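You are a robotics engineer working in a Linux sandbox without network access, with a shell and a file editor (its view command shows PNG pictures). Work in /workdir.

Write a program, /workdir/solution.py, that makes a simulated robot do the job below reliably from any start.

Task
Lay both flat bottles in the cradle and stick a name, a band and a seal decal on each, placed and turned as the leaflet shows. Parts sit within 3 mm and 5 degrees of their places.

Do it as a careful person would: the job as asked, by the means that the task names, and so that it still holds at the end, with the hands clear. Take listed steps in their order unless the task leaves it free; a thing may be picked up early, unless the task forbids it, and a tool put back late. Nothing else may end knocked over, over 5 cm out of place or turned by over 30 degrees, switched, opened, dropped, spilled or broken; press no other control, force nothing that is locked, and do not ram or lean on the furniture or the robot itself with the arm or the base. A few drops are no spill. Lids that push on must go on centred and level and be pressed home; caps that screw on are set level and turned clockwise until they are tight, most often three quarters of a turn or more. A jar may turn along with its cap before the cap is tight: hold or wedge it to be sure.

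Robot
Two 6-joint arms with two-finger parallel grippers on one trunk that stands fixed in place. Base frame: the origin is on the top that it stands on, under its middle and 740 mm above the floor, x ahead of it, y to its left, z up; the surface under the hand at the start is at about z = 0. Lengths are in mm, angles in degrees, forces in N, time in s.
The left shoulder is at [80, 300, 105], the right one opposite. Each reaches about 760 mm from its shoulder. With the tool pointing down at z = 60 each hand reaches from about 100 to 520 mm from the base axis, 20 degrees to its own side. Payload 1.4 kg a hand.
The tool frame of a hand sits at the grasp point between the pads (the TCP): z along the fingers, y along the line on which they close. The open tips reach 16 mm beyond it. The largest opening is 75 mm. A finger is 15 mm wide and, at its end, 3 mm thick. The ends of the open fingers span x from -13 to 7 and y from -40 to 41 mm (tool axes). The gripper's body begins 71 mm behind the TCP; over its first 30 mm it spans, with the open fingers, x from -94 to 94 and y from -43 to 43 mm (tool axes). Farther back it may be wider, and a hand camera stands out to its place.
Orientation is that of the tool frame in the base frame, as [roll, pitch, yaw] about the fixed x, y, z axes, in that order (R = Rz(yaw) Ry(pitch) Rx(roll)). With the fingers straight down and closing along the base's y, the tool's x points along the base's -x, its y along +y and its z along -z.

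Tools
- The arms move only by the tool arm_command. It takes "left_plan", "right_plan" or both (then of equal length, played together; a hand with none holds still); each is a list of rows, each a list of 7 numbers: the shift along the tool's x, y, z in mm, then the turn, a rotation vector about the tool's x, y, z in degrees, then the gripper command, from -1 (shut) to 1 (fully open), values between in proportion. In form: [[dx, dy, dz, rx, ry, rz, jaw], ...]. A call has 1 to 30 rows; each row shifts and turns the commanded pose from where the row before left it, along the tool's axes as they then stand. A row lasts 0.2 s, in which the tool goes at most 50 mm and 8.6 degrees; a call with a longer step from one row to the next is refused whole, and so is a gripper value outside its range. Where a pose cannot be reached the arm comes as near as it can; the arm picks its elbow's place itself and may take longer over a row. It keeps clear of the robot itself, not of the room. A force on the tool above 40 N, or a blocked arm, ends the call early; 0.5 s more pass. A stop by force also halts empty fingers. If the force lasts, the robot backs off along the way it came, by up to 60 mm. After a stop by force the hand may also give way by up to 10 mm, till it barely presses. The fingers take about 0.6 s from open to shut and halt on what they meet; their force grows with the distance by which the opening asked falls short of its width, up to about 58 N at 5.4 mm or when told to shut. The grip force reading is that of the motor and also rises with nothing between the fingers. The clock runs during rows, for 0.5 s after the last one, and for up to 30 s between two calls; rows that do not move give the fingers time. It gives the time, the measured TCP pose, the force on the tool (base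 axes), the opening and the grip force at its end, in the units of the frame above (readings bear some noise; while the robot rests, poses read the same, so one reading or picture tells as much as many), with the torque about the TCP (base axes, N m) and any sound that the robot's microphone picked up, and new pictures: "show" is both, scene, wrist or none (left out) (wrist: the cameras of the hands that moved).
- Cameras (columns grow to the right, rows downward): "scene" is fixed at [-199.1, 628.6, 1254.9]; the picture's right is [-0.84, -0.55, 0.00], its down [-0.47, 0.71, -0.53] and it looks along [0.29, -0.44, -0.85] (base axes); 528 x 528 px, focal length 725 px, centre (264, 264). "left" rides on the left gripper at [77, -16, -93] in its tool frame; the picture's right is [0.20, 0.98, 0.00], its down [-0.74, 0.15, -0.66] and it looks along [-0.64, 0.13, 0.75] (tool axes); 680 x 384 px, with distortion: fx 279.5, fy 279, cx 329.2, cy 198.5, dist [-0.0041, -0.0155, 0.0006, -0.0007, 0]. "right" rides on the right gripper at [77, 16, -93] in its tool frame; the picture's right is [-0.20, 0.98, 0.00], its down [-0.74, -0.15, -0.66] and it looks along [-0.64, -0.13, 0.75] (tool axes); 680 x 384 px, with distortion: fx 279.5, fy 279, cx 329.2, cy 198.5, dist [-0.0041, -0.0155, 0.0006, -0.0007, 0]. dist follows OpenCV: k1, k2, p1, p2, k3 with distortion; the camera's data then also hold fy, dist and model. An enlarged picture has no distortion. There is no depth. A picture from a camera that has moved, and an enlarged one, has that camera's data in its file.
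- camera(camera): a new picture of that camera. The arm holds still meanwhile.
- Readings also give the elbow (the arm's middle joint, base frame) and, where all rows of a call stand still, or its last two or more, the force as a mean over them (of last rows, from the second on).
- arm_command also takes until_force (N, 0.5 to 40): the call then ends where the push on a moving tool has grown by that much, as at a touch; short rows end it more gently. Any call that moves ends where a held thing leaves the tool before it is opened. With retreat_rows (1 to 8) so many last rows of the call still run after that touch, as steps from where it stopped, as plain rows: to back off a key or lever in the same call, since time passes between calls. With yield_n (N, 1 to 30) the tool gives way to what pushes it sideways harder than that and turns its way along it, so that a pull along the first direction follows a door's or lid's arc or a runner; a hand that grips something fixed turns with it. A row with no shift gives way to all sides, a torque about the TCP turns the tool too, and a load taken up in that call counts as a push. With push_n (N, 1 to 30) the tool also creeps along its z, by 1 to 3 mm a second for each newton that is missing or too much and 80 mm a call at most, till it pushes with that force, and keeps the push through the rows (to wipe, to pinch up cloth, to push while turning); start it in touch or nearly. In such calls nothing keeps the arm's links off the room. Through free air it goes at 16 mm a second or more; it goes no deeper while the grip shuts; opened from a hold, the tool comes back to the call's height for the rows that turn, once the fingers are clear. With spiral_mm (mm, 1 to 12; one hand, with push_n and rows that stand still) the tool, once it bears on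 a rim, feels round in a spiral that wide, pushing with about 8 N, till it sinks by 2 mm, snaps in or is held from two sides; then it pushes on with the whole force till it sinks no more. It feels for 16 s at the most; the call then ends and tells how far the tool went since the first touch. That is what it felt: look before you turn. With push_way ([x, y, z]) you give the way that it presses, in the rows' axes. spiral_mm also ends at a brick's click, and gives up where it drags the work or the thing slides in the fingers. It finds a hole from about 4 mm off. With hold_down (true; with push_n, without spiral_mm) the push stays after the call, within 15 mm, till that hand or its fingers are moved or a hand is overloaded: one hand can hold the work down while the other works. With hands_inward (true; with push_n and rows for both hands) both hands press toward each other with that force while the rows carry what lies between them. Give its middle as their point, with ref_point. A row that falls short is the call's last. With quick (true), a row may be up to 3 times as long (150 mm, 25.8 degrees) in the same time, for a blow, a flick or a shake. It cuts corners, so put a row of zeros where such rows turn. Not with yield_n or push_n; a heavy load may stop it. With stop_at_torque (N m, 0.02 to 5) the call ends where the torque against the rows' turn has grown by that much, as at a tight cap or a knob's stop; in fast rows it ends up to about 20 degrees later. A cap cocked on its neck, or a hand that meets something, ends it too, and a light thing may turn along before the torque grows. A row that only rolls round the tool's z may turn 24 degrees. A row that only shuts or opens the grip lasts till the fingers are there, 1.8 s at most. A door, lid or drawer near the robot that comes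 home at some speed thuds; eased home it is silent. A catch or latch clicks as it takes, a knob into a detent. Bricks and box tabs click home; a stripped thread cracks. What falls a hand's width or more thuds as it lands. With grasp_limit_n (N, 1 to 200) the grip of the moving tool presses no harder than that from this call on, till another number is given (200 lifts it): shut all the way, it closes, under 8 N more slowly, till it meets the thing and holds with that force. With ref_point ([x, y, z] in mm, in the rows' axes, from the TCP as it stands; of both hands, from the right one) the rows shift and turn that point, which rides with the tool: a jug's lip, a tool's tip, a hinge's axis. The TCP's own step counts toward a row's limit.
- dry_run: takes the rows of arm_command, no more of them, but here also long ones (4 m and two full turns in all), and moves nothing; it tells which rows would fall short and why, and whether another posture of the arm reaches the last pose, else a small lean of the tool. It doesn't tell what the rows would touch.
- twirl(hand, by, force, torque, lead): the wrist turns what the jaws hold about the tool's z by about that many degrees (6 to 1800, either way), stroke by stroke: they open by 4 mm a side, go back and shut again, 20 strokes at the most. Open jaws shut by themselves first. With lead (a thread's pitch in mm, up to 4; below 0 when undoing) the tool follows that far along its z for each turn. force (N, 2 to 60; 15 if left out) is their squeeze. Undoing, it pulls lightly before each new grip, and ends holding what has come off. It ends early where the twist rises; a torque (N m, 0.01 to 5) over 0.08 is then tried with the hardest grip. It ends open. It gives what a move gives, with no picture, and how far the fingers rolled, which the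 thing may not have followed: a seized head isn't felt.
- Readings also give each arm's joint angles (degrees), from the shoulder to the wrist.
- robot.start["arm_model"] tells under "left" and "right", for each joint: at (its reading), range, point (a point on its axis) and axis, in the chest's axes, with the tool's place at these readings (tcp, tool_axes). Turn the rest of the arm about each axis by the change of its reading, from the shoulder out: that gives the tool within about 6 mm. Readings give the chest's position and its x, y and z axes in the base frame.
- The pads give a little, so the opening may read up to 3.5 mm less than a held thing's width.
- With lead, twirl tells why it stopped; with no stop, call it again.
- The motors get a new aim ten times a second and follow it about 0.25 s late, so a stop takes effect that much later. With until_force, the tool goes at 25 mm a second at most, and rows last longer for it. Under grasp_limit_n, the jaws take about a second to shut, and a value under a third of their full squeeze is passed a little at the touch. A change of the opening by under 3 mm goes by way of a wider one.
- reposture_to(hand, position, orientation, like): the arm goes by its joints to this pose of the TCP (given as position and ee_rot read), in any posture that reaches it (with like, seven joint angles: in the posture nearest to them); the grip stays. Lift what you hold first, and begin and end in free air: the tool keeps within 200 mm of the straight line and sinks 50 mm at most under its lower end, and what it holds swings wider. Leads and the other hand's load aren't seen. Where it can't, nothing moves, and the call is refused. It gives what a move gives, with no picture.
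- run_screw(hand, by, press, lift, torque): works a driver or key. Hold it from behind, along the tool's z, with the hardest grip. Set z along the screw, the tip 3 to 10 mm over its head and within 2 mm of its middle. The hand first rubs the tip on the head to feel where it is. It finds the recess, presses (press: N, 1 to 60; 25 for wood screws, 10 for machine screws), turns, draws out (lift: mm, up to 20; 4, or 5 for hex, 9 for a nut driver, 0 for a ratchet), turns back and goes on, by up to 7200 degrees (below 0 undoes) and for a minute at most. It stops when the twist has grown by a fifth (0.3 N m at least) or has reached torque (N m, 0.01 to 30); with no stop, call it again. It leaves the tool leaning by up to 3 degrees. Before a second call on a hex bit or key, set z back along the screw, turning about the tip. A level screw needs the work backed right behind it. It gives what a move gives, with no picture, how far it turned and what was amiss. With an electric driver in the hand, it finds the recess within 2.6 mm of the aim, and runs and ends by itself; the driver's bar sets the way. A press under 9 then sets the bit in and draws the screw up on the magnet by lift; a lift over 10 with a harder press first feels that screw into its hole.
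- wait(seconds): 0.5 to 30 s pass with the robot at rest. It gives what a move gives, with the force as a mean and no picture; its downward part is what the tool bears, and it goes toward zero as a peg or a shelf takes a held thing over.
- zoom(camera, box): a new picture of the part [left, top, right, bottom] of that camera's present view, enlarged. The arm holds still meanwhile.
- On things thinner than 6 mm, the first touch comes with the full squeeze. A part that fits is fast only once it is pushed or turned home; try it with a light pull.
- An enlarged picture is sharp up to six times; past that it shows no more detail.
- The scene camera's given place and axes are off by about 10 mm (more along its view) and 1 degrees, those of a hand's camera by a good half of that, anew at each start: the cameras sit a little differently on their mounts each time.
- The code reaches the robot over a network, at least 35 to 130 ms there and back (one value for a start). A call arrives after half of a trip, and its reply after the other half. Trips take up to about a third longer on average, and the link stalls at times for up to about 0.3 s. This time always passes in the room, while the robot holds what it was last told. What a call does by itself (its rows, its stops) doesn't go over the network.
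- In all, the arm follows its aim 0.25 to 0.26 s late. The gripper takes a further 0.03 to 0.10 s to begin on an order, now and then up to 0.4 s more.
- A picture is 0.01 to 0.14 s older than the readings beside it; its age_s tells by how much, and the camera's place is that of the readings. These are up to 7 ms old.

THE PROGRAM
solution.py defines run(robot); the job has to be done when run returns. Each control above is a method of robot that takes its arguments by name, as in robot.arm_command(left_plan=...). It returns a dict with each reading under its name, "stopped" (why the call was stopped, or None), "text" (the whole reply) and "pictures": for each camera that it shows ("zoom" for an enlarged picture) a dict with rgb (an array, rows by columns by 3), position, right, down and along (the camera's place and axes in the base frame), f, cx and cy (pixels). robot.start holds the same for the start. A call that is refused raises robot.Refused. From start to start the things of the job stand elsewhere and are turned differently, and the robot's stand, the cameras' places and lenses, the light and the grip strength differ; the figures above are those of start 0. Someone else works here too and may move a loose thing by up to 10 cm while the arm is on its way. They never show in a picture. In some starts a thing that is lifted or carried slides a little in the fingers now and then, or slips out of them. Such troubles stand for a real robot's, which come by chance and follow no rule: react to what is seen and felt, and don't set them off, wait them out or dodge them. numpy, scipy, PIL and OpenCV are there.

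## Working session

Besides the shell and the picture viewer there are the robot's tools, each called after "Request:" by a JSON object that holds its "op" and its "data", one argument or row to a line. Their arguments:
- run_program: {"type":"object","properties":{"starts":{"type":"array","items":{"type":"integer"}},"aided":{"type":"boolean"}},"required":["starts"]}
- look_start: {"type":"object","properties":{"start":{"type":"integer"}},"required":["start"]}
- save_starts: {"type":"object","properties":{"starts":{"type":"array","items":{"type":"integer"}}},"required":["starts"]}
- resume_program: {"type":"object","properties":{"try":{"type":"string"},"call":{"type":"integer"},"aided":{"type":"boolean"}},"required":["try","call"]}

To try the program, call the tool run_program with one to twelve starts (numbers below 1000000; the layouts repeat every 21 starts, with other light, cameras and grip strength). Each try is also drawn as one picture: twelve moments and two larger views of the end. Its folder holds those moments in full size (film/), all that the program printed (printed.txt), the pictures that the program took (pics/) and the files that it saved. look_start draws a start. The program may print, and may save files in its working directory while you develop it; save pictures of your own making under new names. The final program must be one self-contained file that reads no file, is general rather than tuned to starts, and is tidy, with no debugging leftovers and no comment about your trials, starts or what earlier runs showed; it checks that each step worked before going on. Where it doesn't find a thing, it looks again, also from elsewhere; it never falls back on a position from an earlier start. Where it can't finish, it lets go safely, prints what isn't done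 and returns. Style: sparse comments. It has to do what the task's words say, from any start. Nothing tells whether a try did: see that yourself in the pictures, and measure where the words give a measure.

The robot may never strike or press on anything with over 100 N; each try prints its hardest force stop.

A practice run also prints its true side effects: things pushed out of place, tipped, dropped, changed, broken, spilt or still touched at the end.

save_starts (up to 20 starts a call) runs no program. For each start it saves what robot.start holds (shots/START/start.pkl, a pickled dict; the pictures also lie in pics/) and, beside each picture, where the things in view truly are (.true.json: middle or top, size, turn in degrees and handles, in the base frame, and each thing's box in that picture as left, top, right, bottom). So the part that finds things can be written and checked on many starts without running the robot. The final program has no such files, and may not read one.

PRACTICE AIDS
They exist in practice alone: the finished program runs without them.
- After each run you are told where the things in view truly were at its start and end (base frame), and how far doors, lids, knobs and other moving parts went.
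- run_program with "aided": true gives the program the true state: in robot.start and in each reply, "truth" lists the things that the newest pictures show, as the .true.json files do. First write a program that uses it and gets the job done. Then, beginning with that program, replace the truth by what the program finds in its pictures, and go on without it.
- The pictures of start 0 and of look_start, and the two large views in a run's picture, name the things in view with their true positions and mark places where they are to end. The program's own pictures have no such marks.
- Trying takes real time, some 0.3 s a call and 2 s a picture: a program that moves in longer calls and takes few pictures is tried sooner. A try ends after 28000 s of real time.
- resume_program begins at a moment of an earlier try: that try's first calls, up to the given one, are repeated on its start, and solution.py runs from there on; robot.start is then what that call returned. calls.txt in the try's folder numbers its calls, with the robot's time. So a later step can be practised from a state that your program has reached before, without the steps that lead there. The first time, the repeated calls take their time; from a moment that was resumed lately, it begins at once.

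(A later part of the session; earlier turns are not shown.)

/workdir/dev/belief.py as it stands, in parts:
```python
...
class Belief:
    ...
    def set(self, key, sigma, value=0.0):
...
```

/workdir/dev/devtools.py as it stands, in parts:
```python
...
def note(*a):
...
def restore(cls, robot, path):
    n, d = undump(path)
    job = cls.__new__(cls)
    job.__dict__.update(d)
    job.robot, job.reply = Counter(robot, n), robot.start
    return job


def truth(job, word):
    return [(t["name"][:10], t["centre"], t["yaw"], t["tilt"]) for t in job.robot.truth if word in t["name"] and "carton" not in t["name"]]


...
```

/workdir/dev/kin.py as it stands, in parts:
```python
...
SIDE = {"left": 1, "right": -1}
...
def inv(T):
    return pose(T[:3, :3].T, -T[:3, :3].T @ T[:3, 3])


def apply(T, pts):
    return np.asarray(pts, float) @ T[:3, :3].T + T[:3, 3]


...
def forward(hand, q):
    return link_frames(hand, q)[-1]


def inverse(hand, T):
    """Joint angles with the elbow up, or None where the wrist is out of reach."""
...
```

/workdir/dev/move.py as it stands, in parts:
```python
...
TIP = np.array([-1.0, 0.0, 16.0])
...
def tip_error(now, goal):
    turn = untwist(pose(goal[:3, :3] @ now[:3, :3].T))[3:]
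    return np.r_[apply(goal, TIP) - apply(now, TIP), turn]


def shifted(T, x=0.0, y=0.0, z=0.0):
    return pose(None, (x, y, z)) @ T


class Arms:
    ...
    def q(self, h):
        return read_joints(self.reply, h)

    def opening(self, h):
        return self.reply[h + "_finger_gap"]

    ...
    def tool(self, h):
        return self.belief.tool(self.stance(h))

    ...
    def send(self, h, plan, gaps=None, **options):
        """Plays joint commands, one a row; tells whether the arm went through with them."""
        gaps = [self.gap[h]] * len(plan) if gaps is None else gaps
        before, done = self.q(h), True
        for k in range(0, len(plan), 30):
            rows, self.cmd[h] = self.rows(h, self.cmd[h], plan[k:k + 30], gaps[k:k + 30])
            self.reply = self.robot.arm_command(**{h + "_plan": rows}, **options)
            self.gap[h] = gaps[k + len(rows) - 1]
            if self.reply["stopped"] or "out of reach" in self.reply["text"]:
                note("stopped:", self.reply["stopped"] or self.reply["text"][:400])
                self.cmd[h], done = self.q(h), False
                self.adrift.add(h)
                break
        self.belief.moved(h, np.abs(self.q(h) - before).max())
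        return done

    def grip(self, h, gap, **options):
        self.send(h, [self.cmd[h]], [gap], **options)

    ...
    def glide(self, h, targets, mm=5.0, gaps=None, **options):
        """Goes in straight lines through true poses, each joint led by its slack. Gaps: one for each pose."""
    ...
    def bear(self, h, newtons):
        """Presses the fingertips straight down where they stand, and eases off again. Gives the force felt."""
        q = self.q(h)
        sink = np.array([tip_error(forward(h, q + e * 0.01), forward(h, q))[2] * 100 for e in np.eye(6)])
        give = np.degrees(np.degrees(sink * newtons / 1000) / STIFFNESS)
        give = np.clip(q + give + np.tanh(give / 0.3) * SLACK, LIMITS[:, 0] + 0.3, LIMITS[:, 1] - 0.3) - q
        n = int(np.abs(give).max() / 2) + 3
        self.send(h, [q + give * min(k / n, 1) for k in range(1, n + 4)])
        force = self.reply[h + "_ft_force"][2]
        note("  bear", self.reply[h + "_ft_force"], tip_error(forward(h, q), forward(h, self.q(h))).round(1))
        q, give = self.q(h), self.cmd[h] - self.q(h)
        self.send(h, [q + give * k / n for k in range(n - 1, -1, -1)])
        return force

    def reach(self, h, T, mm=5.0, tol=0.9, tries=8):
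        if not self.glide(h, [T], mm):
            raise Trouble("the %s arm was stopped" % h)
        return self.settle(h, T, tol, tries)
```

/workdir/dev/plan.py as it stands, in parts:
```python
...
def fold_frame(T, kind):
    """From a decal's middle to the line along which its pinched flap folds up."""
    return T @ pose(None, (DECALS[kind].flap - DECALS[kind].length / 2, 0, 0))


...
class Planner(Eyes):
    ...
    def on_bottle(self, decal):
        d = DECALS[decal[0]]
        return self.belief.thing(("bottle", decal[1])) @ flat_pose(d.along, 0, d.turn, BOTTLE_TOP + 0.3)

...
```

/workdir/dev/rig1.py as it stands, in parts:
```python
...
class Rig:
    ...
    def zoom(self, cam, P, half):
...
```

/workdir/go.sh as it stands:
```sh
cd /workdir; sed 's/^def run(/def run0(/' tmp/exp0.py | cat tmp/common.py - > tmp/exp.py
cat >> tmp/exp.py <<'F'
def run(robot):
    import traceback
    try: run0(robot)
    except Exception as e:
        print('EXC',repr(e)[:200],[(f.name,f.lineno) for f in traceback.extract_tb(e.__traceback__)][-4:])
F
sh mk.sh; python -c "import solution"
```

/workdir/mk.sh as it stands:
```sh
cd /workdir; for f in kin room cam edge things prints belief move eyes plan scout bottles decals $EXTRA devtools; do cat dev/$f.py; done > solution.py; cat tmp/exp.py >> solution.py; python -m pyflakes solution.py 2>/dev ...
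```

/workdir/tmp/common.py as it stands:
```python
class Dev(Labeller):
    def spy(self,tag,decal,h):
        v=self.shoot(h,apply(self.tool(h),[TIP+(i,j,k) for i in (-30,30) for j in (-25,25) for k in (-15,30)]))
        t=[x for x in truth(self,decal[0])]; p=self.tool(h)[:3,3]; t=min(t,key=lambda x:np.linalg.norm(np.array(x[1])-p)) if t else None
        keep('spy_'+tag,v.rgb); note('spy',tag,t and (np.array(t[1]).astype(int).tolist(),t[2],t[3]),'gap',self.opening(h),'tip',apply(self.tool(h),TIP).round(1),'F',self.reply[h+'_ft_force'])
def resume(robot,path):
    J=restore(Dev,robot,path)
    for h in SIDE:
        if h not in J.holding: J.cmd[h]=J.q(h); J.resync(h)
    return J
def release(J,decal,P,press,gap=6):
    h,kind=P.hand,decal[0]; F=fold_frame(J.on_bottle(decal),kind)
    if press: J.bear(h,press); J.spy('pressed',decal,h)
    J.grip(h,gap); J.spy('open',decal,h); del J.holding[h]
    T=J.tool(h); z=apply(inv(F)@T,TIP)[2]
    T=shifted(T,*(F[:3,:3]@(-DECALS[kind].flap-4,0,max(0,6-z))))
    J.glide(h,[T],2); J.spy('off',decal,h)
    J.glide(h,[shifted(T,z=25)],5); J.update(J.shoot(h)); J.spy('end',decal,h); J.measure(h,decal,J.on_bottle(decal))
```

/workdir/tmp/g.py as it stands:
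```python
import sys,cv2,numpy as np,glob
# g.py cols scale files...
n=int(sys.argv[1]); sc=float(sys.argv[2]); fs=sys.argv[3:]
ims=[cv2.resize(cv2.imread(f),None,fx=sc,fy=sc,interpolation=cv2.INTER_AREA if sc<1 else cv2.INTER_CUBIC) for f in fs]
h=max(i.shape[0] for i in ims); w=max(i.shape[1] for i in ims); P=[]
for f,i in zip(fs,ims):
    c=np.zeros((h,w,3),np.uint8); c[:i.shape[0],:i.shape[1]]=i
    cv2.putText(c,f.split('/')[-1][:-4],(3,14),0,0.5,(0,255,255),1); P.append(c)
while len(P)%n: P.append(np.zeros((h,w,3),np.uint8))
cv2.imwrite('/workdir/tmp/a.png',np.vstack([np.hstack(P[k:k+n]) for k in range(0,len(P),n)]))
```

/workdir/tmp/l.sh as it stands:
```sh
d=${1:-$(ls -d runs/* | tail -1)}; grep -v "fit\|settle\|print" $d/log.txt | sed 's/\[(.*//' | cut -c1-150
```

View /workdir/tmp/a.png

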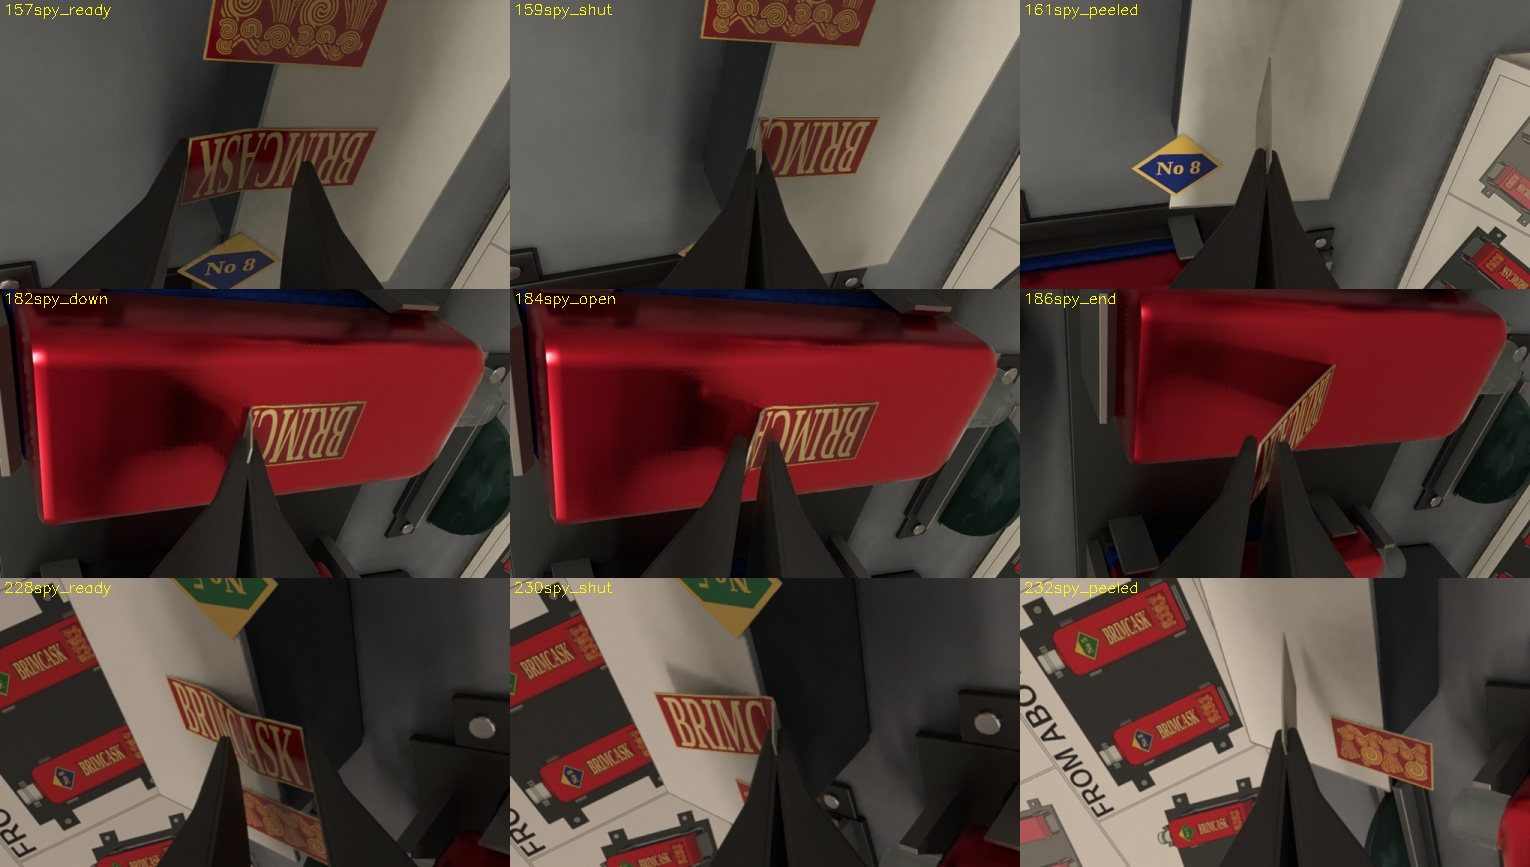

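```bash
cd /workdir && cd runs/046_start4/ov && python /workdir/tmp/g.py 3 0.75 471spy_down.jpg 473spy_open.jpg 475spy_end.jpg 609spy_down.jpg 611spy_open.jpg 613spy_end.jpg 718spy_down.jpg 720spy_open.jpg 722spy_end.jpg; cd /workdir; for s in 12 17; do echo == $s; sh tmp/l.sh runs/046_start$s | grep -v "held\|detect\|fingers [lr]\|seat\|grasp" | cut -c1-125 | awk '/bear/{b++; if(b>2) next} !/bear/{b=0} {print}' | sed 's/np.float64//; s/Pinch//; s/hand=//' ; done | head -230
```

```text
== 12
23 leaflet 0.88 ((429.0), np.float64(-33.0), 0)
132 CHECKPOINT bottles 132 t 220.5
135 measure ('name', 'left') 0.97 [0.04 0.02 0.05] 2.0 
135 ('name', 'left') (5.86, ('left', flip=0, skew=0, pick=50, lay=65))
149 spy ready ([274, 169, 79], -72.0, 0) gap 20.2 tip [259.1 159.5  79. ] F [-0.4, -0.6, 0.0]
151 spy shut ([277, 170, 83], -72.0, 1) gap 0.0 tip [258.  159.2  81.8] F [-1.5, -0.6, 0.4]
151 stand [-4.95  6.48] 8.14977841011047
153 spy peeled ([275, 169, 114], -72.0, 52) gap 0.0 tip [263.8 160.4 128.2] F [0.4, -0.5, -0.6]
154 measure ('name', 'left') 0.13 [0. 0. 0.] 0.0 
170 measure ('name', 'left') 0.83 [-0.56  0.38 -0.54] 0.8 
172   bear [0.1, -1.3, 6.3] [-1.5  0.2 -2.2 -0.   0.5  0.2]
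175 measure ('name', 'left') 0.84 [-0.51 -0.    0.02] -0.2 
176 spy down ([152, 8, 69], -90.0, 0) gap 0.0 tip [129.3   5.7  68.1] F [0.4, 1.6, -0.3]
178 spy open ([152, 8, 69], -90.0, 0) gap 6.0 tip [129.6   5.1  68.4] F [0.6, 1.2, -0.2]
180 spy end ([147, 8, 60], -90.0, 0) gap 6.0 tip [104.5   5.4  91.8] F [0.5, -0.4, 0.3]
180 dab left [-0. -0. -1.] [ 1.   -0.01  0.  ]
184 measure ('name', 'left') 0.89 [-0.21  0.15  0.57] 2.0 
186   bear [0.1, -1.1, 14.2] [-0.9  0.1 -1.8  0.1  0.1 -0.1]
189   bear [0.3, -1.6, 13.7] [-0.9 -0.2 -2.7  0.1  0.2 -0. ]
201 CHECKPOINT nameleft 201 t 333.0
204 measure ('name', 'right') 0.94 [-0.18 -0.15  0.01] 2.0 
204 ('name', 'right') ((10.661739688385916), ('right', flip=1, skew=0, pick=50, lay=70))
222 spy ready ([282, -224, 79], -81.0, 0) gap 20.5 tip [ 261.  -230.9   79.5] F [0.3, -0.9, -0.2]
224 spy shut ([284, -223, 83], -80.0, 1) gap 0.0 tip [ 260.6 -230.3   79.5] F [0.4, -1.0, -0.1]
224 stand [-4.15  4.23] 5.907273220111179
226 spy peeled ([283, -224, 113], -80.0, 51) gap 0.0 tip [ 267.2 -230.4  125.1] F [0.5, 0.2, -0.6]
227 measure ('name', 'right') 0.16 [0. 0. 0.] 0.0 
238 measure ('name', 'right') 0.82 [-0.4  -1.21  0.3 ] 1.2 
245 measure ('name', 'right') 0.82 [-0.53 -1.12  0.27] 1.2 
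252 measure ('name', 'right') 0.82 [-0.52 -1.04  0.31] 1.2 
259 measure ('name', 'right') 0.83 [-0.53 -1.04  0.43] 1.2 
266 measure ('name', 'right') 0.83 [0.22 4.56 0.05] 0.7 
273 measure ('name', 'right') 0.84 [0.28 3.51 0.27] 0.5 
280 measure ('name', 'right') 0.85 [0.24 3.64 0.38] 0.6 
287 measure ('name', 'right') 0.85 [0.39 3.82 0.44] 0.4 
291 measure ('name', 'right') 0.31 [-1.98 -9.23  0.21] -0.4 
291 TROUBLE ('name', 'right') the decal isn't seen under the fingers
297 measure ('name', 'right') 0.17 [0. 0. 0.] 0.0 
300 measure ('name', 'right') 0.18 [0. 0. 0.] 0.0 
303 measure ('name', 'right') 0.23 [0. 0. 0.] 0.0 
303 TROUBLE ('name', 'right') the decal is no longer on its feeder
304 CHECKPOINT nameright 304 t 459.7
307 measure ('band', 'left') 0.94 [-0.19  0.04  0.02] 2.0 
307 ('band', 'left') (1.06, ('left', flip=0, skew=0, pick=55, lay=50))
321 spy ready ([255, 206, 78], 18.0, 0) gap 17.0 tip [244.8 198.1  77.5] F [-0.2, -0.8, -0.5]
323 spy shut ([258, 207, 82], 18.0, 7) gap 0.0 tip [243.8 197.7  81.7] F [-0.6, -0.3, 0.1]
323 stand [-3.28  6.45] 7.164329300572097
325 spy peeled ([257, 207, 110], 19.0, 56) gap 0.0 tip [248.7 199.5 120.3] F [0.3, -0.1, -1.1]
326 measure ('band', 'left') 0.15 [0. 0. 0.] 0.0 
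339 measure ('band', 'left') 0.68 [-0.58  0.65  1.2 ] 0.4 
341   bear [0.3, -1.0, 8.5] [-0.3  1.8 -2.7  0.6  0.3 -0. ]
344 measure ('band', 'left') 0.79 [-0.52 -0.65 -0.5 ] -0.2 
345 spy down ([100, 7, 66], -91.0, 0) gap 0.0 tip [96.8 18.  64.8] F [-0.3, -0.4, 0.3]
347 spy open ([100, 7, 65], -90.0, 4) gap 6.0 tip [96.7 17.4 65.4] F [-0.3, 1.4, -0.2]
349 spy end ([99, 31, 80], -91.0, 50) gap 6.0 tip [97.  35.2 91.4] F [-0.7, -0.7, -0.9]
349 dab left [-0.  0. -1.] [-0.01 -1.    0.  ]
353 measure ('band', 'left') 0.2 [0. 0. 0.] 0.0 
355 stopped: t: 533.8
left_position: [103.4, 8.4, 87.5]
left_ee_rot: [179.8, 0.1, -1.3]
left_ft_force: [0.7, -1.9, 5.2]
left_moment: [0.03, 0.07, 0.01]
left_finger_gap: 0.0
left_gripper_force: 55.9
left_joint angles: [90.0, 4.6, 0.0, 108.4, 66.9, 89.9, -91.3]
left_elbow: [60.0, 259.1, 367.9]
left hand out of reach, approached as far as the arm can: row 2 (row 2: the arm would meet the robot's body; short by 5.
355   bear [0.7, -1.9, 5.2] [-1.3  0.3 -0.1  0.1  0.2 -0.1]
358 stopped: t: 538.1
left_position: [104.9, 8.5, 87.3]
left_ee_rot: [179.9, 0.1, -1.0]
left_ft_force: [0.3, -0.1, 10.6]
left_moment: [0.06, 0.17, -0.02]
left_finger_gap: 0.0
left_gripper_force: 55.4
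left_joint angles: [89.8, 4.6, 0.0, 108.4, 66.9, 89.9, -91.3]
left_elbow: [60.0, 259.1, 367.9]
left hand out of reach, approached as far as the arm can: row 1 (row 1: the arm would meet the robot's body; short by 
358   bear [0.3, -0.1, 10.6] [0. 0. 0. 0. 0. 0.]
360 stopped: t: 541.6
left_position: [105.1, 7.8, 86.9]
left_ee_rot: [-179.3, 0.1, -1.0]
left_ft_force: [-0.4, 1.2, 11.7]
left_moment: [0.08, 0.15, -0.01]
left_finger_gap: 0.0
left_gripper_force: 55.1
left_joint angles: [89.8, 5.6, 0.0, 107.4, 67.7, 89.9, -91.2]
left_elbow: [59.9, 254.0, 367.9]
left hand out of reach, approached as far as the arm can: row 7 (row 7: the arm would meet the robot's body; short by
361 stopped: t: 542.5
left_position: [105.1, 7.8, 86.9]
left_ee_rot: [-179.3, 0.1, -1.0]
left_ft_force: [-1.4, 1.0, 11.1]
left_moment: [0.07, 0.14, -0.01]
left_finger_gap: 0.0
left_gripper_force: 55.0
left_joint angles: [89.8, 5.6, 0.0, 107.4, 67.7, 89.9, -91.2]
left_elbow: [59.9, 254.0, 367.9]
left hand out of reach, approached as far as the arm can: row 1 (row 1: the arm would meet the robot's body; short by
361   bear [-1.4, 1.0, 11.1] [0. 0. 0. 0. 0. 0.]
363 stopped: t: 546.2
left_position: [104.9, 5.4, 87.0]
left_ee_rot: [-176.8, 0.1, -0.7]
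left_ft_force: [-0.6, 3.5, 13.2]
left_moment: [0.13, 0.19, 0.0]
left_finger_gap: 0.0
left_gripper_force: 55.3
left_joint angles: [89.8, 8.3, 0.0, 104.4, 70.5, 89.9, -90.9]
left_elbow: [59.9, 242.1, 366.0]
left hand out of reach, approached as far as the arm can: row 8 (row 8: the arm would meet the robot's body; short by 5
364 stopped: t: 547.0
left_position: [105.0, 5.2, 87.0]
left_ee_rot: [-176.8, 0.1, -0.7]
left_ft_force: [-0.6, 2.9, 12.1]
left_moment: [0.12, 0.14, -0.01]
left_finger_gap: 0.0
left_gripper_force: 55.4
left_joint angles: [89.8, 8.3, 0.0, 104.4, 70.5, 89.9, -90.9]
left_elbow: [59.9, 242.1, 366.0]
left hand out of reach, approached as far as the arm can: row 1 (row 1: the arm would meet the robot's body; short by
364   bear [-0.6, 2.9, 12.1] [ 0.  -0.1  0.  -0.  -0.   0. ]
366 stopped: t: 550.7
left_position: [105.6, 6.5, 86.7]
left_ee_rot: [178.2, 0.1, -0.8]
left_ft_force: [-0.7, 3.4, 15.0]
left_moment: [0.12, 0.24, 0.03]
left_finger_gap: 0.0
left_gripper_force: 55.2
left_joint angles: [89.7, 3.6, 0.0, 109.7, 64.9, 89.9, -91.1]
left_elbow: [60.0, 263.2, 369.1]
left hand out of reach, approached as far as the arm can: row 8 (row 8: the arm would meet the robot's body; short by 6
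367 stopped: t: 551.6
left_position: [105.6, 6.4, 86.7]
left_ee_rot: [178.2, 0.1, -0.7]
left_ft_force: [-1.3, 2.3, 15.9]
left_moment: [0.08, 0.19, 0.02]
left_finger_gap: 0.0
left_gripper_force: 54.9
left_joint angles: [89.7, 3.6, 0.0, 109.7, 64.9, 89.9, -91.1]
left_elbow: [60.0, 263.2, 369.1]
left hand out of reach, approached as far as the arm can: row 1 (row 1: the arm would meet the robot's body; short by 1
367   bear [-1.3, 2.3, 15.9] [ 0.  -0.1  0.  -0.   0.   0.1]
369 stopped: t: 555.8
left_position: [106.1, 7.4, 86.6]
left_ee_rot: [175.7, -0.2, -2.2]
left_ft_force: [-1.5, 0.8, 14.0]
left_moment: [0.04, 0.2, 0.0]
left_finger_gap: 0.0
left_gripper_force: 55.0
left_joint angles: [89.6, 0.9, 0.0, 112.6, 62.1, 90.0, -92.6]
left_elbow: [60.0, 275.9, 368.8]
left hand out of reach, approached as far as the arm can: row 10 (row 10: the arm would meet the robot's body; short by 
370 stopped: t: 556.6
left_position: [106.2, 7.4, 86.6]
left_ee_rot: [175.7, -0.2, -2.2]
left_ft_force: [-1.1, 0.5, 14.2]
left_moment: [0.02, 0.19, -0.01]
left_finger_gap: 0.0
left_gripper_force: 55.6
left_joint angles: [89.5, 0.9, 0.0, 112.6, 62.1, 90.0, -92.6]
left_elbow: [60.0, 275.9, 368.8]
left hand out of reach, approached as far as the arm can: row 1 (row 1: the arm would meet the robot's body; short by
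370   bear [-1.1, 0.5, 14.2] [ 0.3  0.   0.  -0.  -0.   0.1]
373 CHECKPOINT bandleft 373 t 561.3
377 measure ('band', 'right') 0.94 [ 0.   -0.03 -0.08] 2.0 
377 ('band', 'right') (13.66, ('left', flip=0, skew=-30, pick=50, lay=50))
397 spy ready ([268, -185, 77], 9.0, 0) gap 15.0 tip [ 251.8 -191.6   78.3] F [-0.2, 1.2, -1.8]
399 spy shut ([271, -185, 81], 9.0, 1) gap 0.0 tip [ 252.5 -191.3   79.2] F [0.6, -0.3, -0.2]
399 stand [-2.82  3.95] 4.83760810936651
401 spy peeled ([269, -185, 103], 10.0, 45) gap 0.0 tip [ 255.5 -191.4  111.8] F [-0.8, 0.1, -1.5]
402 measure ('band', 'right') 0.17 [0. 0. 0.] 0.0 
404 TROUBLE bottle not confirmed
407 TROUBLE bottle not confirmed
414 measure ('band', 'right') 0.19 [0. 0. 0.] 0.0 
414 TROUBLE ('band', 'right') the decal isn't seen under the fingers
423 measure ('band', 'right') 0.15 [0. 0. 0.] 0.0 
426 measure ('band', 'right') 0.23 [0. 0. 0.] 0.0 
429 measure ('band', 'right') 0.28 [16.7  12.14 -0.32] 2.0 
429 TROUBLE ('band', 'right') the decal is no longer on its feeder
430 CHECKPOINT bandright 430 t 642.8
433 measure ('seal', 'left') 0.15 [0. 0. 0.] 0.0 
436 measure ('seal', 'left') 0.32 [ 7.89 22.63 20.65] 2.0 
441 measure ('seal', 'left') 0.99 [-0.39 -0.21  0.13] 2.0 
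441 ('seal', 'left') (5.41, ('left', flip=0, skew=15, pick=50, lay=50))
458 spy ready ([282, 124, 77], 19.0, 0) gap 12.7 tip [271.1 116.   78. ] F [-0.2, -0.7, 0.9]
460 spy shut ([284, 124, 80], 18.0, 1) gap 0.0 tip [270.3 116.4  80.5] F [-0.3, -0.7, 0.8]
460 stand [-3.59  5.18] 6.272319571199376
462 spy peeled ([283, 125, 104], 19.0, 51) gap 0.0 tip [273.5 117.7 113.9] F [0.4, -2.0, -0.1]
463 measure ('seal', 'left') 0.15 [0. 0. 0.] 0.0 
474 measure ('seal', 'left') 0.53 [-0.46  0.07 -0.26] 2.7 
476   bear [-0.6, -0.6, 8.4] [-0.2  1.  -1.4  0.2  0.1 -0. ]
479 measure ('seal', 'left') 0.6 [ 0.25  0.01 -0.24] 0.2 
480 spy down ([198, 5, 65], -90.0, 0) gap 0.0 tip [193.9  14.5  64.6] F [0.0, -0.2, -0.4]
482 spy open ([199, 5, 65], -90.0, 2) gap 6.0 tip [194.5  12.7  66.8] F [0.5, 0.1, -1.2]
484 spy end ([198, 8, 60], -90.0, 0) gap 6.0 tip [196.   29.1  91.3] F [-0.3, -0.1, -0.2]
484 dab left [ 0. -0. -1.] [0.02 1.   0.  ]
488 measure ('seal', 'left') 0.88 [-0.22  0.8   0.47] 2.0 
490   bear [0.2, -0.3, 14.2] [ 1.4  1.4 -2.1  0.5 -0.5 -0.1]
493   bear [0.8, -0.5, 13.9] [ 1.1  1.1 -2.2  0.4 -0.3  0. ]
505 CHECKPOINT sealleft 505 t 765.0
508 measure ('seal', 'right') 0.99 [-0.11  0.08 -0.08] 2.0 
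508 ('seal', 'right') (19.91, ('right', flip=1, skew=15, pick=50, lay=75))
513 TROUBLE ('seal', 'right') the feeder isn't where it was
520 measure ('seal', 'right') 0.97 [-0.89  1.87 -0.54] 2.0 
520 ('seal', 'right') (19.91, ('right', flip=1, skew=15, pick=50, lay=75))
524 TROUBLE ('seal', 'right') the feeder isn't where it was
531 measure ('seal', 'right') 0.98 [ 0.83 -1.95  0.38] 2.0 
531 ('seal', 'right') (19.91, ('right', flip=1, skew=15, pick=50, lay=75))
534 TROUBLE ('seal', 'right') the feeder isn't where it was
551 measure ('seal', 'right') 0.99 [-0.12 -1.87  0.22] 2.0 
551 ('seal', 'right') (19.91, ('right', flip=1, skew=15, pick=50, lay=75))
569 spy ready ([283, -270, 77], 9.0, 0) gap 13.1 tip [ 265.5 -275.6   78. ] F [0.0, 0.3, -0.9]
571 spy shut ([285, -270, 80], 10.0, 2) gap 0.0 tip [ 266.2 -276.5   78.5] F [0.1, 0.3, -0.4]
571 stand [-2.15  3.18] 3.8190985267493334
573 spy peeled ([283, -269, 104], 9.0, 50) gap 0.0 tip [ 269.1 -275.2  111.3] F [-1.0, 0.2, -1.3]
574 measure ('seal', 'right') 0.26 [-11.02   6.53   4.32] 2.0 
576 TROUBLE bottle not confirmed
578 TROUBLE bottle not confirmed
589 measure ('seal', 'right') 0.56 [ 1.71 -0.09  0.57] -0.2 
596 measure ('seal', 'right') 0.56 [ 1.02 -0.22 -0.01] -0.1 
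603 measure ('seal', 'right') 0.56 [ 1.3  -0.4   0.33] 0.1 
610 measure ('seal', 'right') 0.56 [ 0.83 -0.49  0.27] 0.1 
612   bear [-0.2, -0.4, 8.7] [-0.5  0.7 -1.1  0.1  0.1  0. ]
615 measure ('seal', 'right') 0.56 [ 1.76 -0.03 -0.41] -0.7 
620 measure ('seal', 'right') 0.51 [ 0.32 -0.01 -1.33] 0.2 
622   bear [-1.0, 0.8, 10.2] [-0.2  0.5 -1.3  0.   0.1 -0.1]
625 measure ('seal', 'right') 0.55 [2.03 1.42 0.59] -1.2 
629 measure ('seal', 'right') 0.5 [-0.61  0.39 -0.46] 0.3 
631   bear [0.5, 0.2, 9.7] [-0.1  1.  -1.   0.2  0.1 -0.1]
```

View /workdir/tmp/a.png

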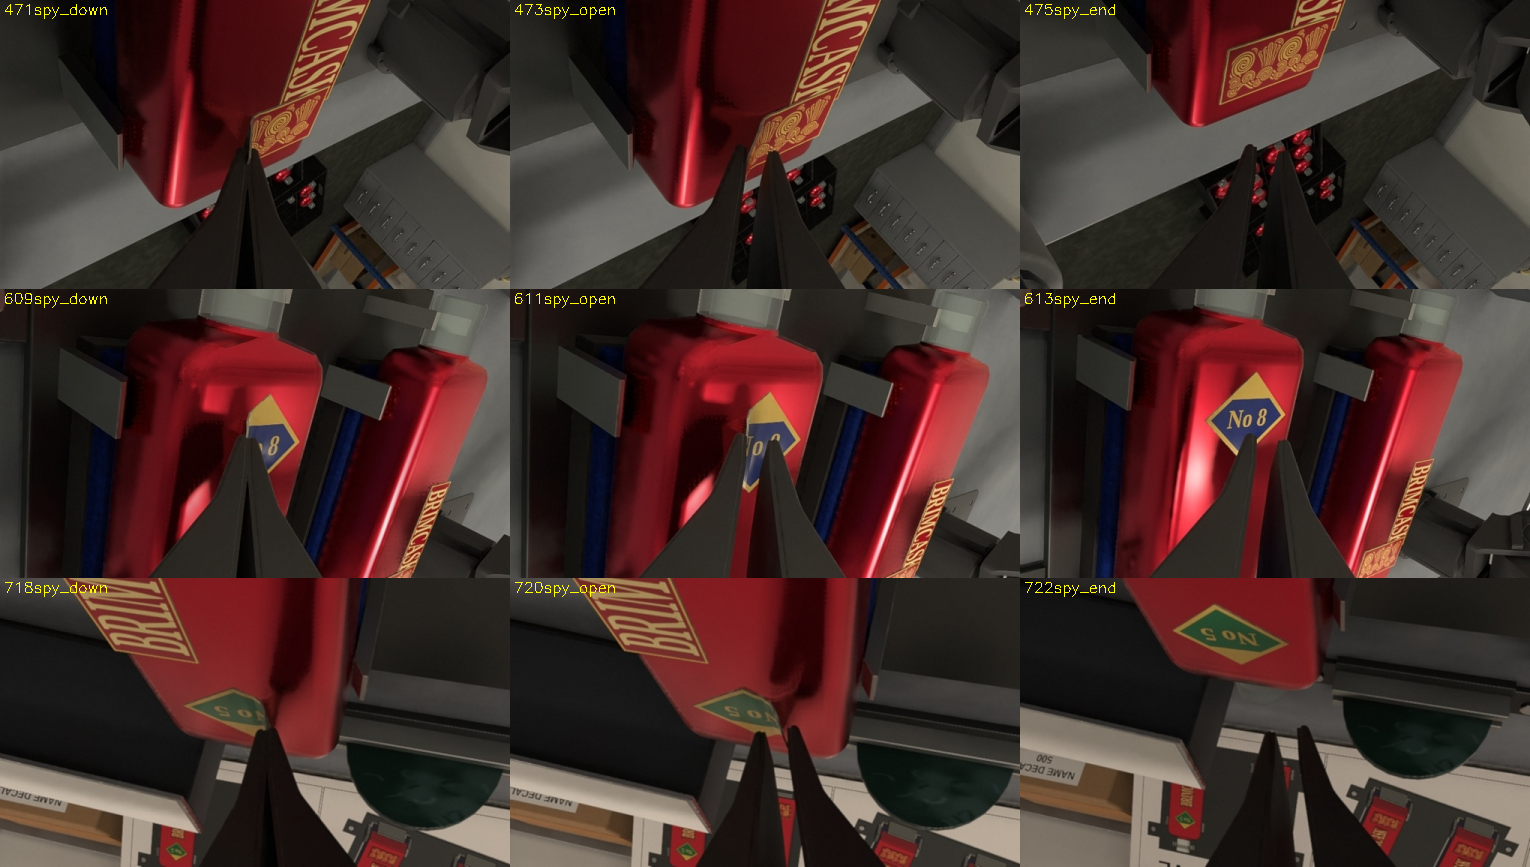

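```bash
cd /workdir && sed -i 's/note("stopped:", self.reply\["stopped"\] or self.reply\["text"\]\[:400\])/note("stopped:", self.reply["stopped"] or self.reply["text"].split("out of reach")[-1][40:150].replace("\\n", " "))/' dev/move.py; awk '$1>=234 && $1<=303' runs/046_start4/log.txt | grep -v "fit" | cut -c1-170; ls runs/046_start4; sed -n '243,250p' runs/046_start4/calls.txt | cut -c1-300
```

```text
236   settle 0 [-0.6  0.3  0.1  0.2  0.2 -0. ]
238   settle 0 [-0.3  0.6 -0.3 -0.   0.   0.1]
240   settle 1 [ 0.3  0.3  0.   0.  -0.1  0.2]
242 measure ('name', 'right') 0.82 [ 0.33 -1.36 -0.21] 1.0 [('name decal', [256.0, 535.0, 255.0], 55.0, 93), ('name decal', [152.0, -128.0, 70.0], -91.0, 5)]
247   settle 5 [-0.2  1.1  0.2  0.1 -0.1  0.4]
249 measure ('name', 'right') 0.82 [ 0.3  -1.35 -0.33] 1.1 [('name decal', [256.0, 535.0, 255.0], 55.0, 93), ('name decal', [152.0, -128.0, 70.0], -91.0, 5)]
254   settle 5 [-0.1  1.1  0.4  0.2 -0.1 -0. ]
256 measure ('name', 'right') 0.83 [ 0.34 -1.34  0.07] 0.9 [('name decal', [255.0, 535.0, 255.0], 55.0, 93), ('name decal', [152.0, -128.0, 70.0], -91.0, 4)]
261   settle 5 [ 0.3  1.  -0.2 -0.3 -0.  -0. ]
263 measure ('name', 'right') 0.82 [-0.43 -1.32 -0.  ] 1.1 [('name decal', [255.0, 535.0, 255.0], 55.0, 93), ('name decal', [152.0, -128.0, 70.0], -91.0, 6)]
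268   settle 5 [ 0.4  1.2  0.6 -0.1 -0.2 -0.5]
270 measure ('name', 'right') 0.83 [-0.05 -1.36  0.45] 1.0 [('name decal', [255.0, 535.0, 255.0], 55.0, 93), ('name decal', [152.0, -128.0, 70.0], -90.0, 5)]
275   settle 5 [-0.1 -1.  -0.1 -0.8  0.1 -0.2]
277 measure ('name', 'right') 0.83 [0.19 2.62 0.  ] 0.4 [('name decal', [255.0, 535.0, 255.0], 55.0, 93), ('name decal', [151.0, -125.0, 70.0], -90.0, 4)]
282   settle 5 [-0.5 -2.5 -0.3 -0.8 -0.1 -0.2]
284 measure ('name', 'right') 0.83 [-0.06  2.73  0.18] 0.6 [('name decal', [255.0, 535.0, 255.0], 55.0, 93), ('name decal', [151.0, -125.0, 70.0], -90.0, 4)]
289   settle 5 [-0.7 -2.4  0.  -0.3  0.1  0.1]
291 measure ('name', 'right') 0.84 [0.35 2.83 0.07] 0.4 [('name decal', [255.0, 535.0, 255.0], 55.0, 93), ('name decal', [151.0, -125.0, 70.0], -90.0, 3)]
296   settle 5 [-0.4 -2.4 -0.1 -0.4  0.2  0.2]
298 measure ('name', 'right') 0.84 [ 0.11  2.84 -0.25] 0.1 [('name decal', [255.0, 535.0, 255.0], 55.0, 93), ('name decal', [151.0, -125.0, 70.0], -91.0, 3)]
301   settle 3 [-0.1 16.6 -3.4  4.3  0.1  0.9]
303 measure ('name', 'right') 0.32 [-0.25 -8.94  0.12] -0.2 [('name decal', [255.0, 535.0, 255.0], 55.0, 93), ('name decal', [151.0, -145.0, 72.0], -91.0, 13)]
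303 TROUBLE ('name', 'right') the decal isn't seen under the fingers
bandleft.pkl
bandright.pkl
bottles.pkl
calls.txt
film
film.png
log.txt
nameleft.pkl
nameright.pkl
ov
pics
printed.txt
sealleft.pkl
sealright.pkl
solution.py
243 373.1 s arm_command
244 374.1 s arm_command
245 375.1 s arm_command
246 376.0 s arm_command
247 377.0 s arm_command
248 377.0 s camera
249 377.5 s zoom
250 378.9 s arm_command
```

```bash
cd /workdir && cat >> tmp/common.py <<'F'
def attach(robot,path):
    J=restore(Dev,robot,path)
    for h in SIDE: J.cmd[h]=J.q(h); J.gap[h]=J.opening(h) if J.opening(h)>1 else 0
    J.adrift=set(); return J
def tr(J,decal,h):
    r=J.robot.zoom(camera=h,box=[250,150,420,246]); t=truth(J,decal[0]); p=J.tool(h)[:3,3]
    t=min(t,key=lambda x:np.linalg.norm(np.array(x[1])-p)) if t else None
    return t and (np.array(t[1]).astype(int).tolist(),t[2],t[3])
def creep(J,decal,h,d,n,tag=''):
    F=fold_frame(J.on_bottle(decal),decal[0])
    for k in range(n):
        T=shifted(forward(h,J.cmd[h]),*(F[:3,:3]@np.array(d,float))); q=inverse(h,T); J.send(h,[(q+J.cmd[h])/2,q,q,q])
        lag=F[:3,:3].T@tip_error(forward(h,J.q(h)),forward(h,J.cmd[h]))[:3]
        note('creep',tag,'tip',apply(inv(F)@J.tool(h),TIP).round(1),'lag',lag.round(1),(J.cmd[h]-J.q(h)).round(1),'F',(F[:3,:3].T@J.reply[h+'_ft_force']).round(1),tr(J,decal,h))
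F
cat > tmp/exp0.py <<'F'
def run(robot):
    J=attach(robot,'/workdir/runs/046_start4/bottles.pkl'); d=('name','left'); h='left'
    note(tr(J,d,h))
    J.grip(h,6); J.spy('open',d,h)
    creep(J,d,h,(-2,0,0),9,'back'); J.spy('back',d,h)
    creep(J,d,h,(0,0,3),4,'up'); J.spy('up',d,h)
F
sh go.sh
```

```text
(no output)
```

Request:
{"op": "resume_program", "data": {
  "try": "046_start4",
  "call": 182,
  "aided": true
}}

```text
start 4: the program ran to its end; ended at 294 s after 31 calls; force stops 0; side effects: none; picture: runs/047_start4/film.png
truly, at the start (base frame, mm): flat red bottle middle [314.0, 345.0, 17.0], turned -78.0 degrees; band decal middle [194.0, 223.0, 75.0], turned -4.0 degrees; name decal middle [197.0, 182.0, 75.0], turned -94.0 degrees; blue seal decal middle [187.0, 138.0, 75.0], turned -4.0 degrees; flat red bottle middle [270.0, -455.0, 17.0], turned -71.0 degrees; band decal middle [266.0, -183.0, 75.0], turned -7.0 degrees; name decal middle [267.0, -225.0, 75.0], turned -97.0 degrees; green seal decal middle [255.0, -269.0, 75.0], turned -7.0 degrees; decal feeder middle [299.0, -232.0, 38.0], turned -97.0 degrees; name decal carton middle [560.0, -390.0, 35.0], turned -87.0 degrees; decal feeder middle [229.0, 176.0, 38.0], turned -94.0 degrees; leaflet middle [512.0, -58.0, 133.0], turned -87.0 degrees; decal squeegee middle [315.0, -60.0, 30.0], turned -90.0 degrees; seal decal carton middle [550.0, -565.0, 35.0], turned -95.0 degrees
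truly, at the end (base frame, mm): flat red bottle middle [168.0, 8.0, 43.0], turned -90.0 degrees; band decal middle [194.0, 223.0, 75.0], turned -4.0 degrees; name decal middle [148.0, 8.0, 61.0], turned -90.0 degrees; blue seal decal middle [187.0, 138.0, 75.0], turned -4.0 degrees; flat red bottle middle [168.0, -127.0, 43.0], turned -90.0 degrees; band decal middle [266.0, -183.0, 75.0], turned -7.0 degrees; name decal middle [267.0, -225.0, 75.0], turned -97.0 degrees; green seal decal middle [255.0, -269.0, 75.0], turned -7.0 degrees; decal feeder middle [229.0, 176.0, 38.0], turned -94.0 degrees; decal squeegee middle [315.0, -60.0, 30.0], turned -90.0 degrees; decal feeder middle [299.0, -232.0, 38.0], turned -97.0 degrees; leaflet middle [512.0, -58.0, 133.0], turned -87.0 degrees; seal decal carton middle [550.0, -565.0, 35.0], turned -95.0 degrees; name decal carton middle [560.0, -390.0, 35.0], turned -87.0 degrees
```

```bash
cd /workdir && cat runs/047_start4/log.txt | cut -c1-200; cd runs/047_start4/ov; python /workdir/tmp/g.py 3 0.75 *spy*
```

```text
138 ([154, 8, 69], -90.0, 0)
140 spy open ([153, 8, 69], -90.0, 1) gap 5.9 tip [135.    9.9  68.3] F [0.1, 0.1, -0.2]
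142 creep back tip [-4.4 -1.8  7.8] lag [-0.4  0.2  0.2] [ 0.2 -0.   0.   0.1  0.2  0.1] F [0.  0.1 0.6] ([152, 8, 69], -90.0, 2)
144 creep back tip [-5.9 -1.5  7.5] lag [-0.7 -0.   0.4] [ 0.2  0.1 -0.1  0.2  0.2  0.1] F [ 0.2 -0.7  0. ] ([151, 8, 68], -90.0, 2)
146 creep back tip [-7.3 -2.2  7.7] lag [-1.2  0.5  0.2] [ 0.3  0.1 -0.1  0.3  0.2  0.2] F [ 0.4  0.3 -0.4] ([151, 8, 68], -90.0, 2)
148 creep back tip [-8.9 -2.3  7.5] lag [-1.5  0.8  0.4] [ 0.3  0.1 -0.1  0.4  0.2  0.3] F [-0.2  0.8 -0.9] ([150, 8, 67], -90.0, 2)
150 creep back tip [-11.4  -1.9   7.5] lag [-1.1  0.4  0.3] [ 0.3  0.2 -0.2  0.4  0.2  0.3] F [ 1.1 -0.1  0.6] ([150, 8, 66], -90.0, 2)
152 creep back tip [-13.6  -2.4   7.3] lag [-0.8  0.8  0.5] [ 0.2  0.2 -0.3  0.6  0.2  0.2] F [ 0.6  0.9 -0.5] ([149, 8, 65], -90.0, 2)
154 creep back tip [-14.8  -2.2   7.4] lag [-1.4  0.7  0.5] [ 0.3  0.3 -0.4  0.6  0.2  0.3] F [0.4 0.2 0.1] ([149, 8, 64], -90.0, 2)
156 creep back tip [-17.8  -2.    7.2] lag [-0.6  0.4  0.6] [ 0.2  0.3 -0.4  0.6  0.2  0.2] F [ 0.   1.3 -0.6] ([148, 8, 61], -90.0, 2)
158 creep back tip [-19.7  -1.9   7. ] lag [-0.6  0.2  0.8] [ 0.2  0.3 -0.4  0.6  0.2  0.2] F [ 1.3  1.7 -0.5] ([148, 8, 61], -90.0, 2)
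159 spy back ([148, 8, 61], -90.0, 2) gap 5.9 tip [119.4   9.4  67.3] F [1.3, 1.7, -0.5]
161 creep up tip [-20.5  -1.6   8.8] lag [-0.1 -0.1  2. ] [ 0.1  0.2 -0.6  0.7  0.2  0. ] F [0.1 0.6 0.4] ([148, 8, 61], -90.0, 2)
163 creep up tip [-20.4  -1.2  12.1] lag [-0.2 -0.5  1.8] [ 0.1  0.1 -0.5  0.4  0.2  0.1] F [0.6 1.1 0.1] ([148, 8, 61], -90.0, 2)
165 creep up tip [-20.2  -1.1  13.8] lag [-0.4 -0.6  3. ] [ 0.1 -0.1 -0.6  0.6  0.2  0.1] F [-0.9  0.9 -0.5] ([148, 8, 61], -90.0, 2)
167 creep up tip [-20.5  -1.7  16.4] lag [-0.2 -0.   3.4] [ 0.1 -0.2 -0.5  0.6  0.2  0.1] F [-0.3  1.1 -0.5] ([148, 8, 61], -90.0, 2)
168 spy up ([148, 8, 61], -90.0, 2) gap 5.9 tip [118.6   9.6  76.7] F [-0.3, 1.1, -0.5]
```

View /workdir/tmp/a.png

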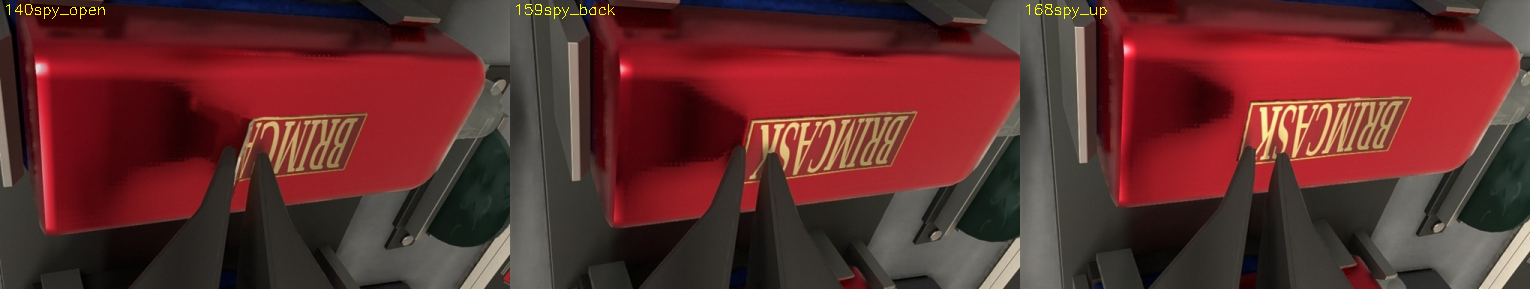

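```bash
cd /workdir && cat > tmp/exp0.py <<'F'
def run(robot):
    J=attach(robot,'/workdir/runs/046_start4/bottles.pkl'); d=('name','left'); h='left'
    J.grip(h,6); J.spy('open',d,h)
    F=fold_frame(J.on_bottle(d),'name')
    for k in range(3):
        J.glide(h,[shifted(J.tool(h),*F[:3,:3]@(-8,0,0))],2.5); J.spy('back',d,h)
    J.glide(h,[shifted(J.tool(h),z=10)],2.5); J.spy('up',d,h)
F
sh go.sh; cat > tmp/s.sh <<'F'
d=${1:-$(ls -d runs/* | tail -1)}; cd $d/ov; python /workdir/tmp/g.py ${2:-3} ${3:-0.6} *spy*
F
```

```text
(no output)
```

Request:
{"op": "resume_program", "data": {
  "try": "046_start4",
  "call": 182,
  "aided": true
}}

```text
start 4: the program ran to its end; ended at 282 s after 10 calls; force stops 0; side effects: dc name is still touched; picture: runs/048_start4/film.png
truly, at the start (base frame, mm): flat red bottle middle [314.0, 345.0, 17.0], turned -78.0 degrees; band decal middle [194.0, 223.0, 75.0], turned -4.0 degrees; name decal middle [197.0, 182.0, 75.0], turned -94.0 degrees; blue seal decal middle [187.0, 138.0, 75.0], turned -4.0 degrees; flat red bottle middle [270.0, -455.0, 17.0], turned -71.0 degrees; band decal middle [266.0, -183.0, 75.0], turned -7.0 degrees; name decal middle [267.0, -225.0, 75.0], turned -97.0 degrees; green seal decal middle [255.0, -269.0, 75.0], turned -7.0 degrees; decal feeder middle [299.0, -232.0, 38.0], turned -97.0 degrees; name decal carton middle [560.0, -390.0, 35.0], turned -87.0 degrees; decal feeder middle [229.0, 176.0, 38.0], turned -94.0 degrees; leaflet middle [512.0, -58.0, 133.0], turned -87.0 degrees; decal squeegee middle [315.0, -60.0, 30.0], turned -90.0 degrees; seal decal carton middle [550.0, -565.0, 35.0], turned -95.0 degrees
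truly, at the end (base frame, mm): flat red bottle middle [167.0, 9.0, 43.0], turned -90.0 degrees; band decal middle [194.0, 223.0, 75.0], turned -4.0 degrees; name decal middle [132.0, 9.0, 73.0], turned -90.0 degrees; blue seal decal middle [187.0, 138.0, 75.0], turned -4.0 degrees; flat red bottle middle [168.0, -127.0, 43.0], turned -90.0 degrees; band decal middle [266.0, -183.0, 75.0], turned -7.0 degrees; name decal middle [267.0, -225.0, 75.0], turned -97.0 degrees; green seal decal middle [255.0, -269.0, 75.0], turned -7.0 degrees; decal feeder middle [229.0, 176.0, 38.0], turned -94.0 degrees; decal squeegee middle [315.0, -60.0, 30.0], turned -90.0 degrees; decal feeder middle [299.0, -232.0, 38.0], turned -97.0 degrees; leaflet middle [512.0, -58.0, 133.0], turned -87.0 degrees; seal decal carton middle [550.0, -565.0, 35.0], turned -95.0 degrees; name decal carton middle [560.0, -390.0, 35.0], turned -87.0 degrees
```

```bash
cd /workdir && cat runs/048_start4/log.txt | cut -c1-200; sh tmp/s.sh
```

```text
139 spy open ([153, 8, 69], -90.0, 1) gap 5.9 tip [135.2   9.8  68.4] F [-0.6, 1.5, 0.0]
141 spy back ([147, 8, 69], -90.0, 14) gap 5.9 tip [128.7  10.   69.5] F [0.8, 1.2, -0.6]
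143 spy back ([140, 9, 69], -90.0, 14) gap 5.9 tip [121.6  10.8  69.6] F [0.4, 0.8, -0.5]
145 spy back ([134, 8, 69], -90.0, 13) gap 5.9 tip [114.7  10.7  69.7] F [0.5, 1.8, -0.2]
147 spy up ([132, 9, 73], -90.0, 23) gap 5.9 tip [113.7  10.6  77.9] F [0.0, -0.3, -0.5]
```

View /workdir/tmp/a.png

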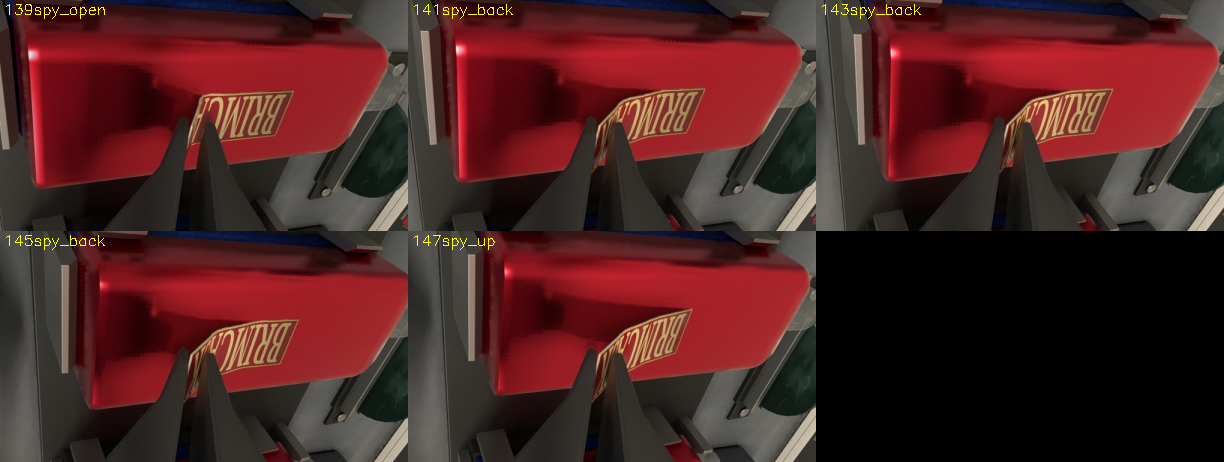

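```bash
cd /workdir && python - <<'F'
s=open('dev/move.py').read()
s=s.replace('''        """Presses the fingertips straight down where they stand, and eases off again. Gives the force felt."""''','''        """Presses the fingertips straight down where they stand. Gives the force felt."""''')
s=s.replace('''        force = self.reply[h + "_ft_force"][2]
        note("  bear", self.reply[h + "_ft_force"], tip_error(forward(h, q), forward(h, self.q(h))).round(1))
        q, give = self.q(h), self.cmd[h] - self.q(h)
        self.send(h, [q + give * k / n for k in range(n - 1, -1, -1)])
        return force
''','''        note("  bear", self.reply[h + "_ft_force"], tip_error(forward(h, q), forward(h, self.q(h))).round(1))
        return self.reply[h + "_ft_force"][2]

    def ease(self, h):
        q, give = self.q(h), self.cmd[h] - self.q(h)
        n = int(np.abs(give).max() / 2) + 3
        self.send(h, [q + give * k / n for k in range(n - 1, -1, -1)])
''')
open('dev/move.py','w').write(s)
F
cat > tmp/exp0.py <<'F'
def run(robot):
    J=attach(robot,'/workdir/runs/046_start4/bottles.pkl'); d=('name','left'); h='left'
    J.bear(h,7); J.spy('pressed',d,h)
    J.grip(h,6); J.spy('open',d,h); J.ease(h); J.spy('eased',d,h)
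    F=fold_frame(J.on_bottle(d),'name')
    for k in range(3):
        J.glide(h,[shifted(J.tool(h),*F[:3,:3]@(-8,0,3))],4); J.spy('back',d,h)
F
sh go.sh
```

```text
(no output)
```

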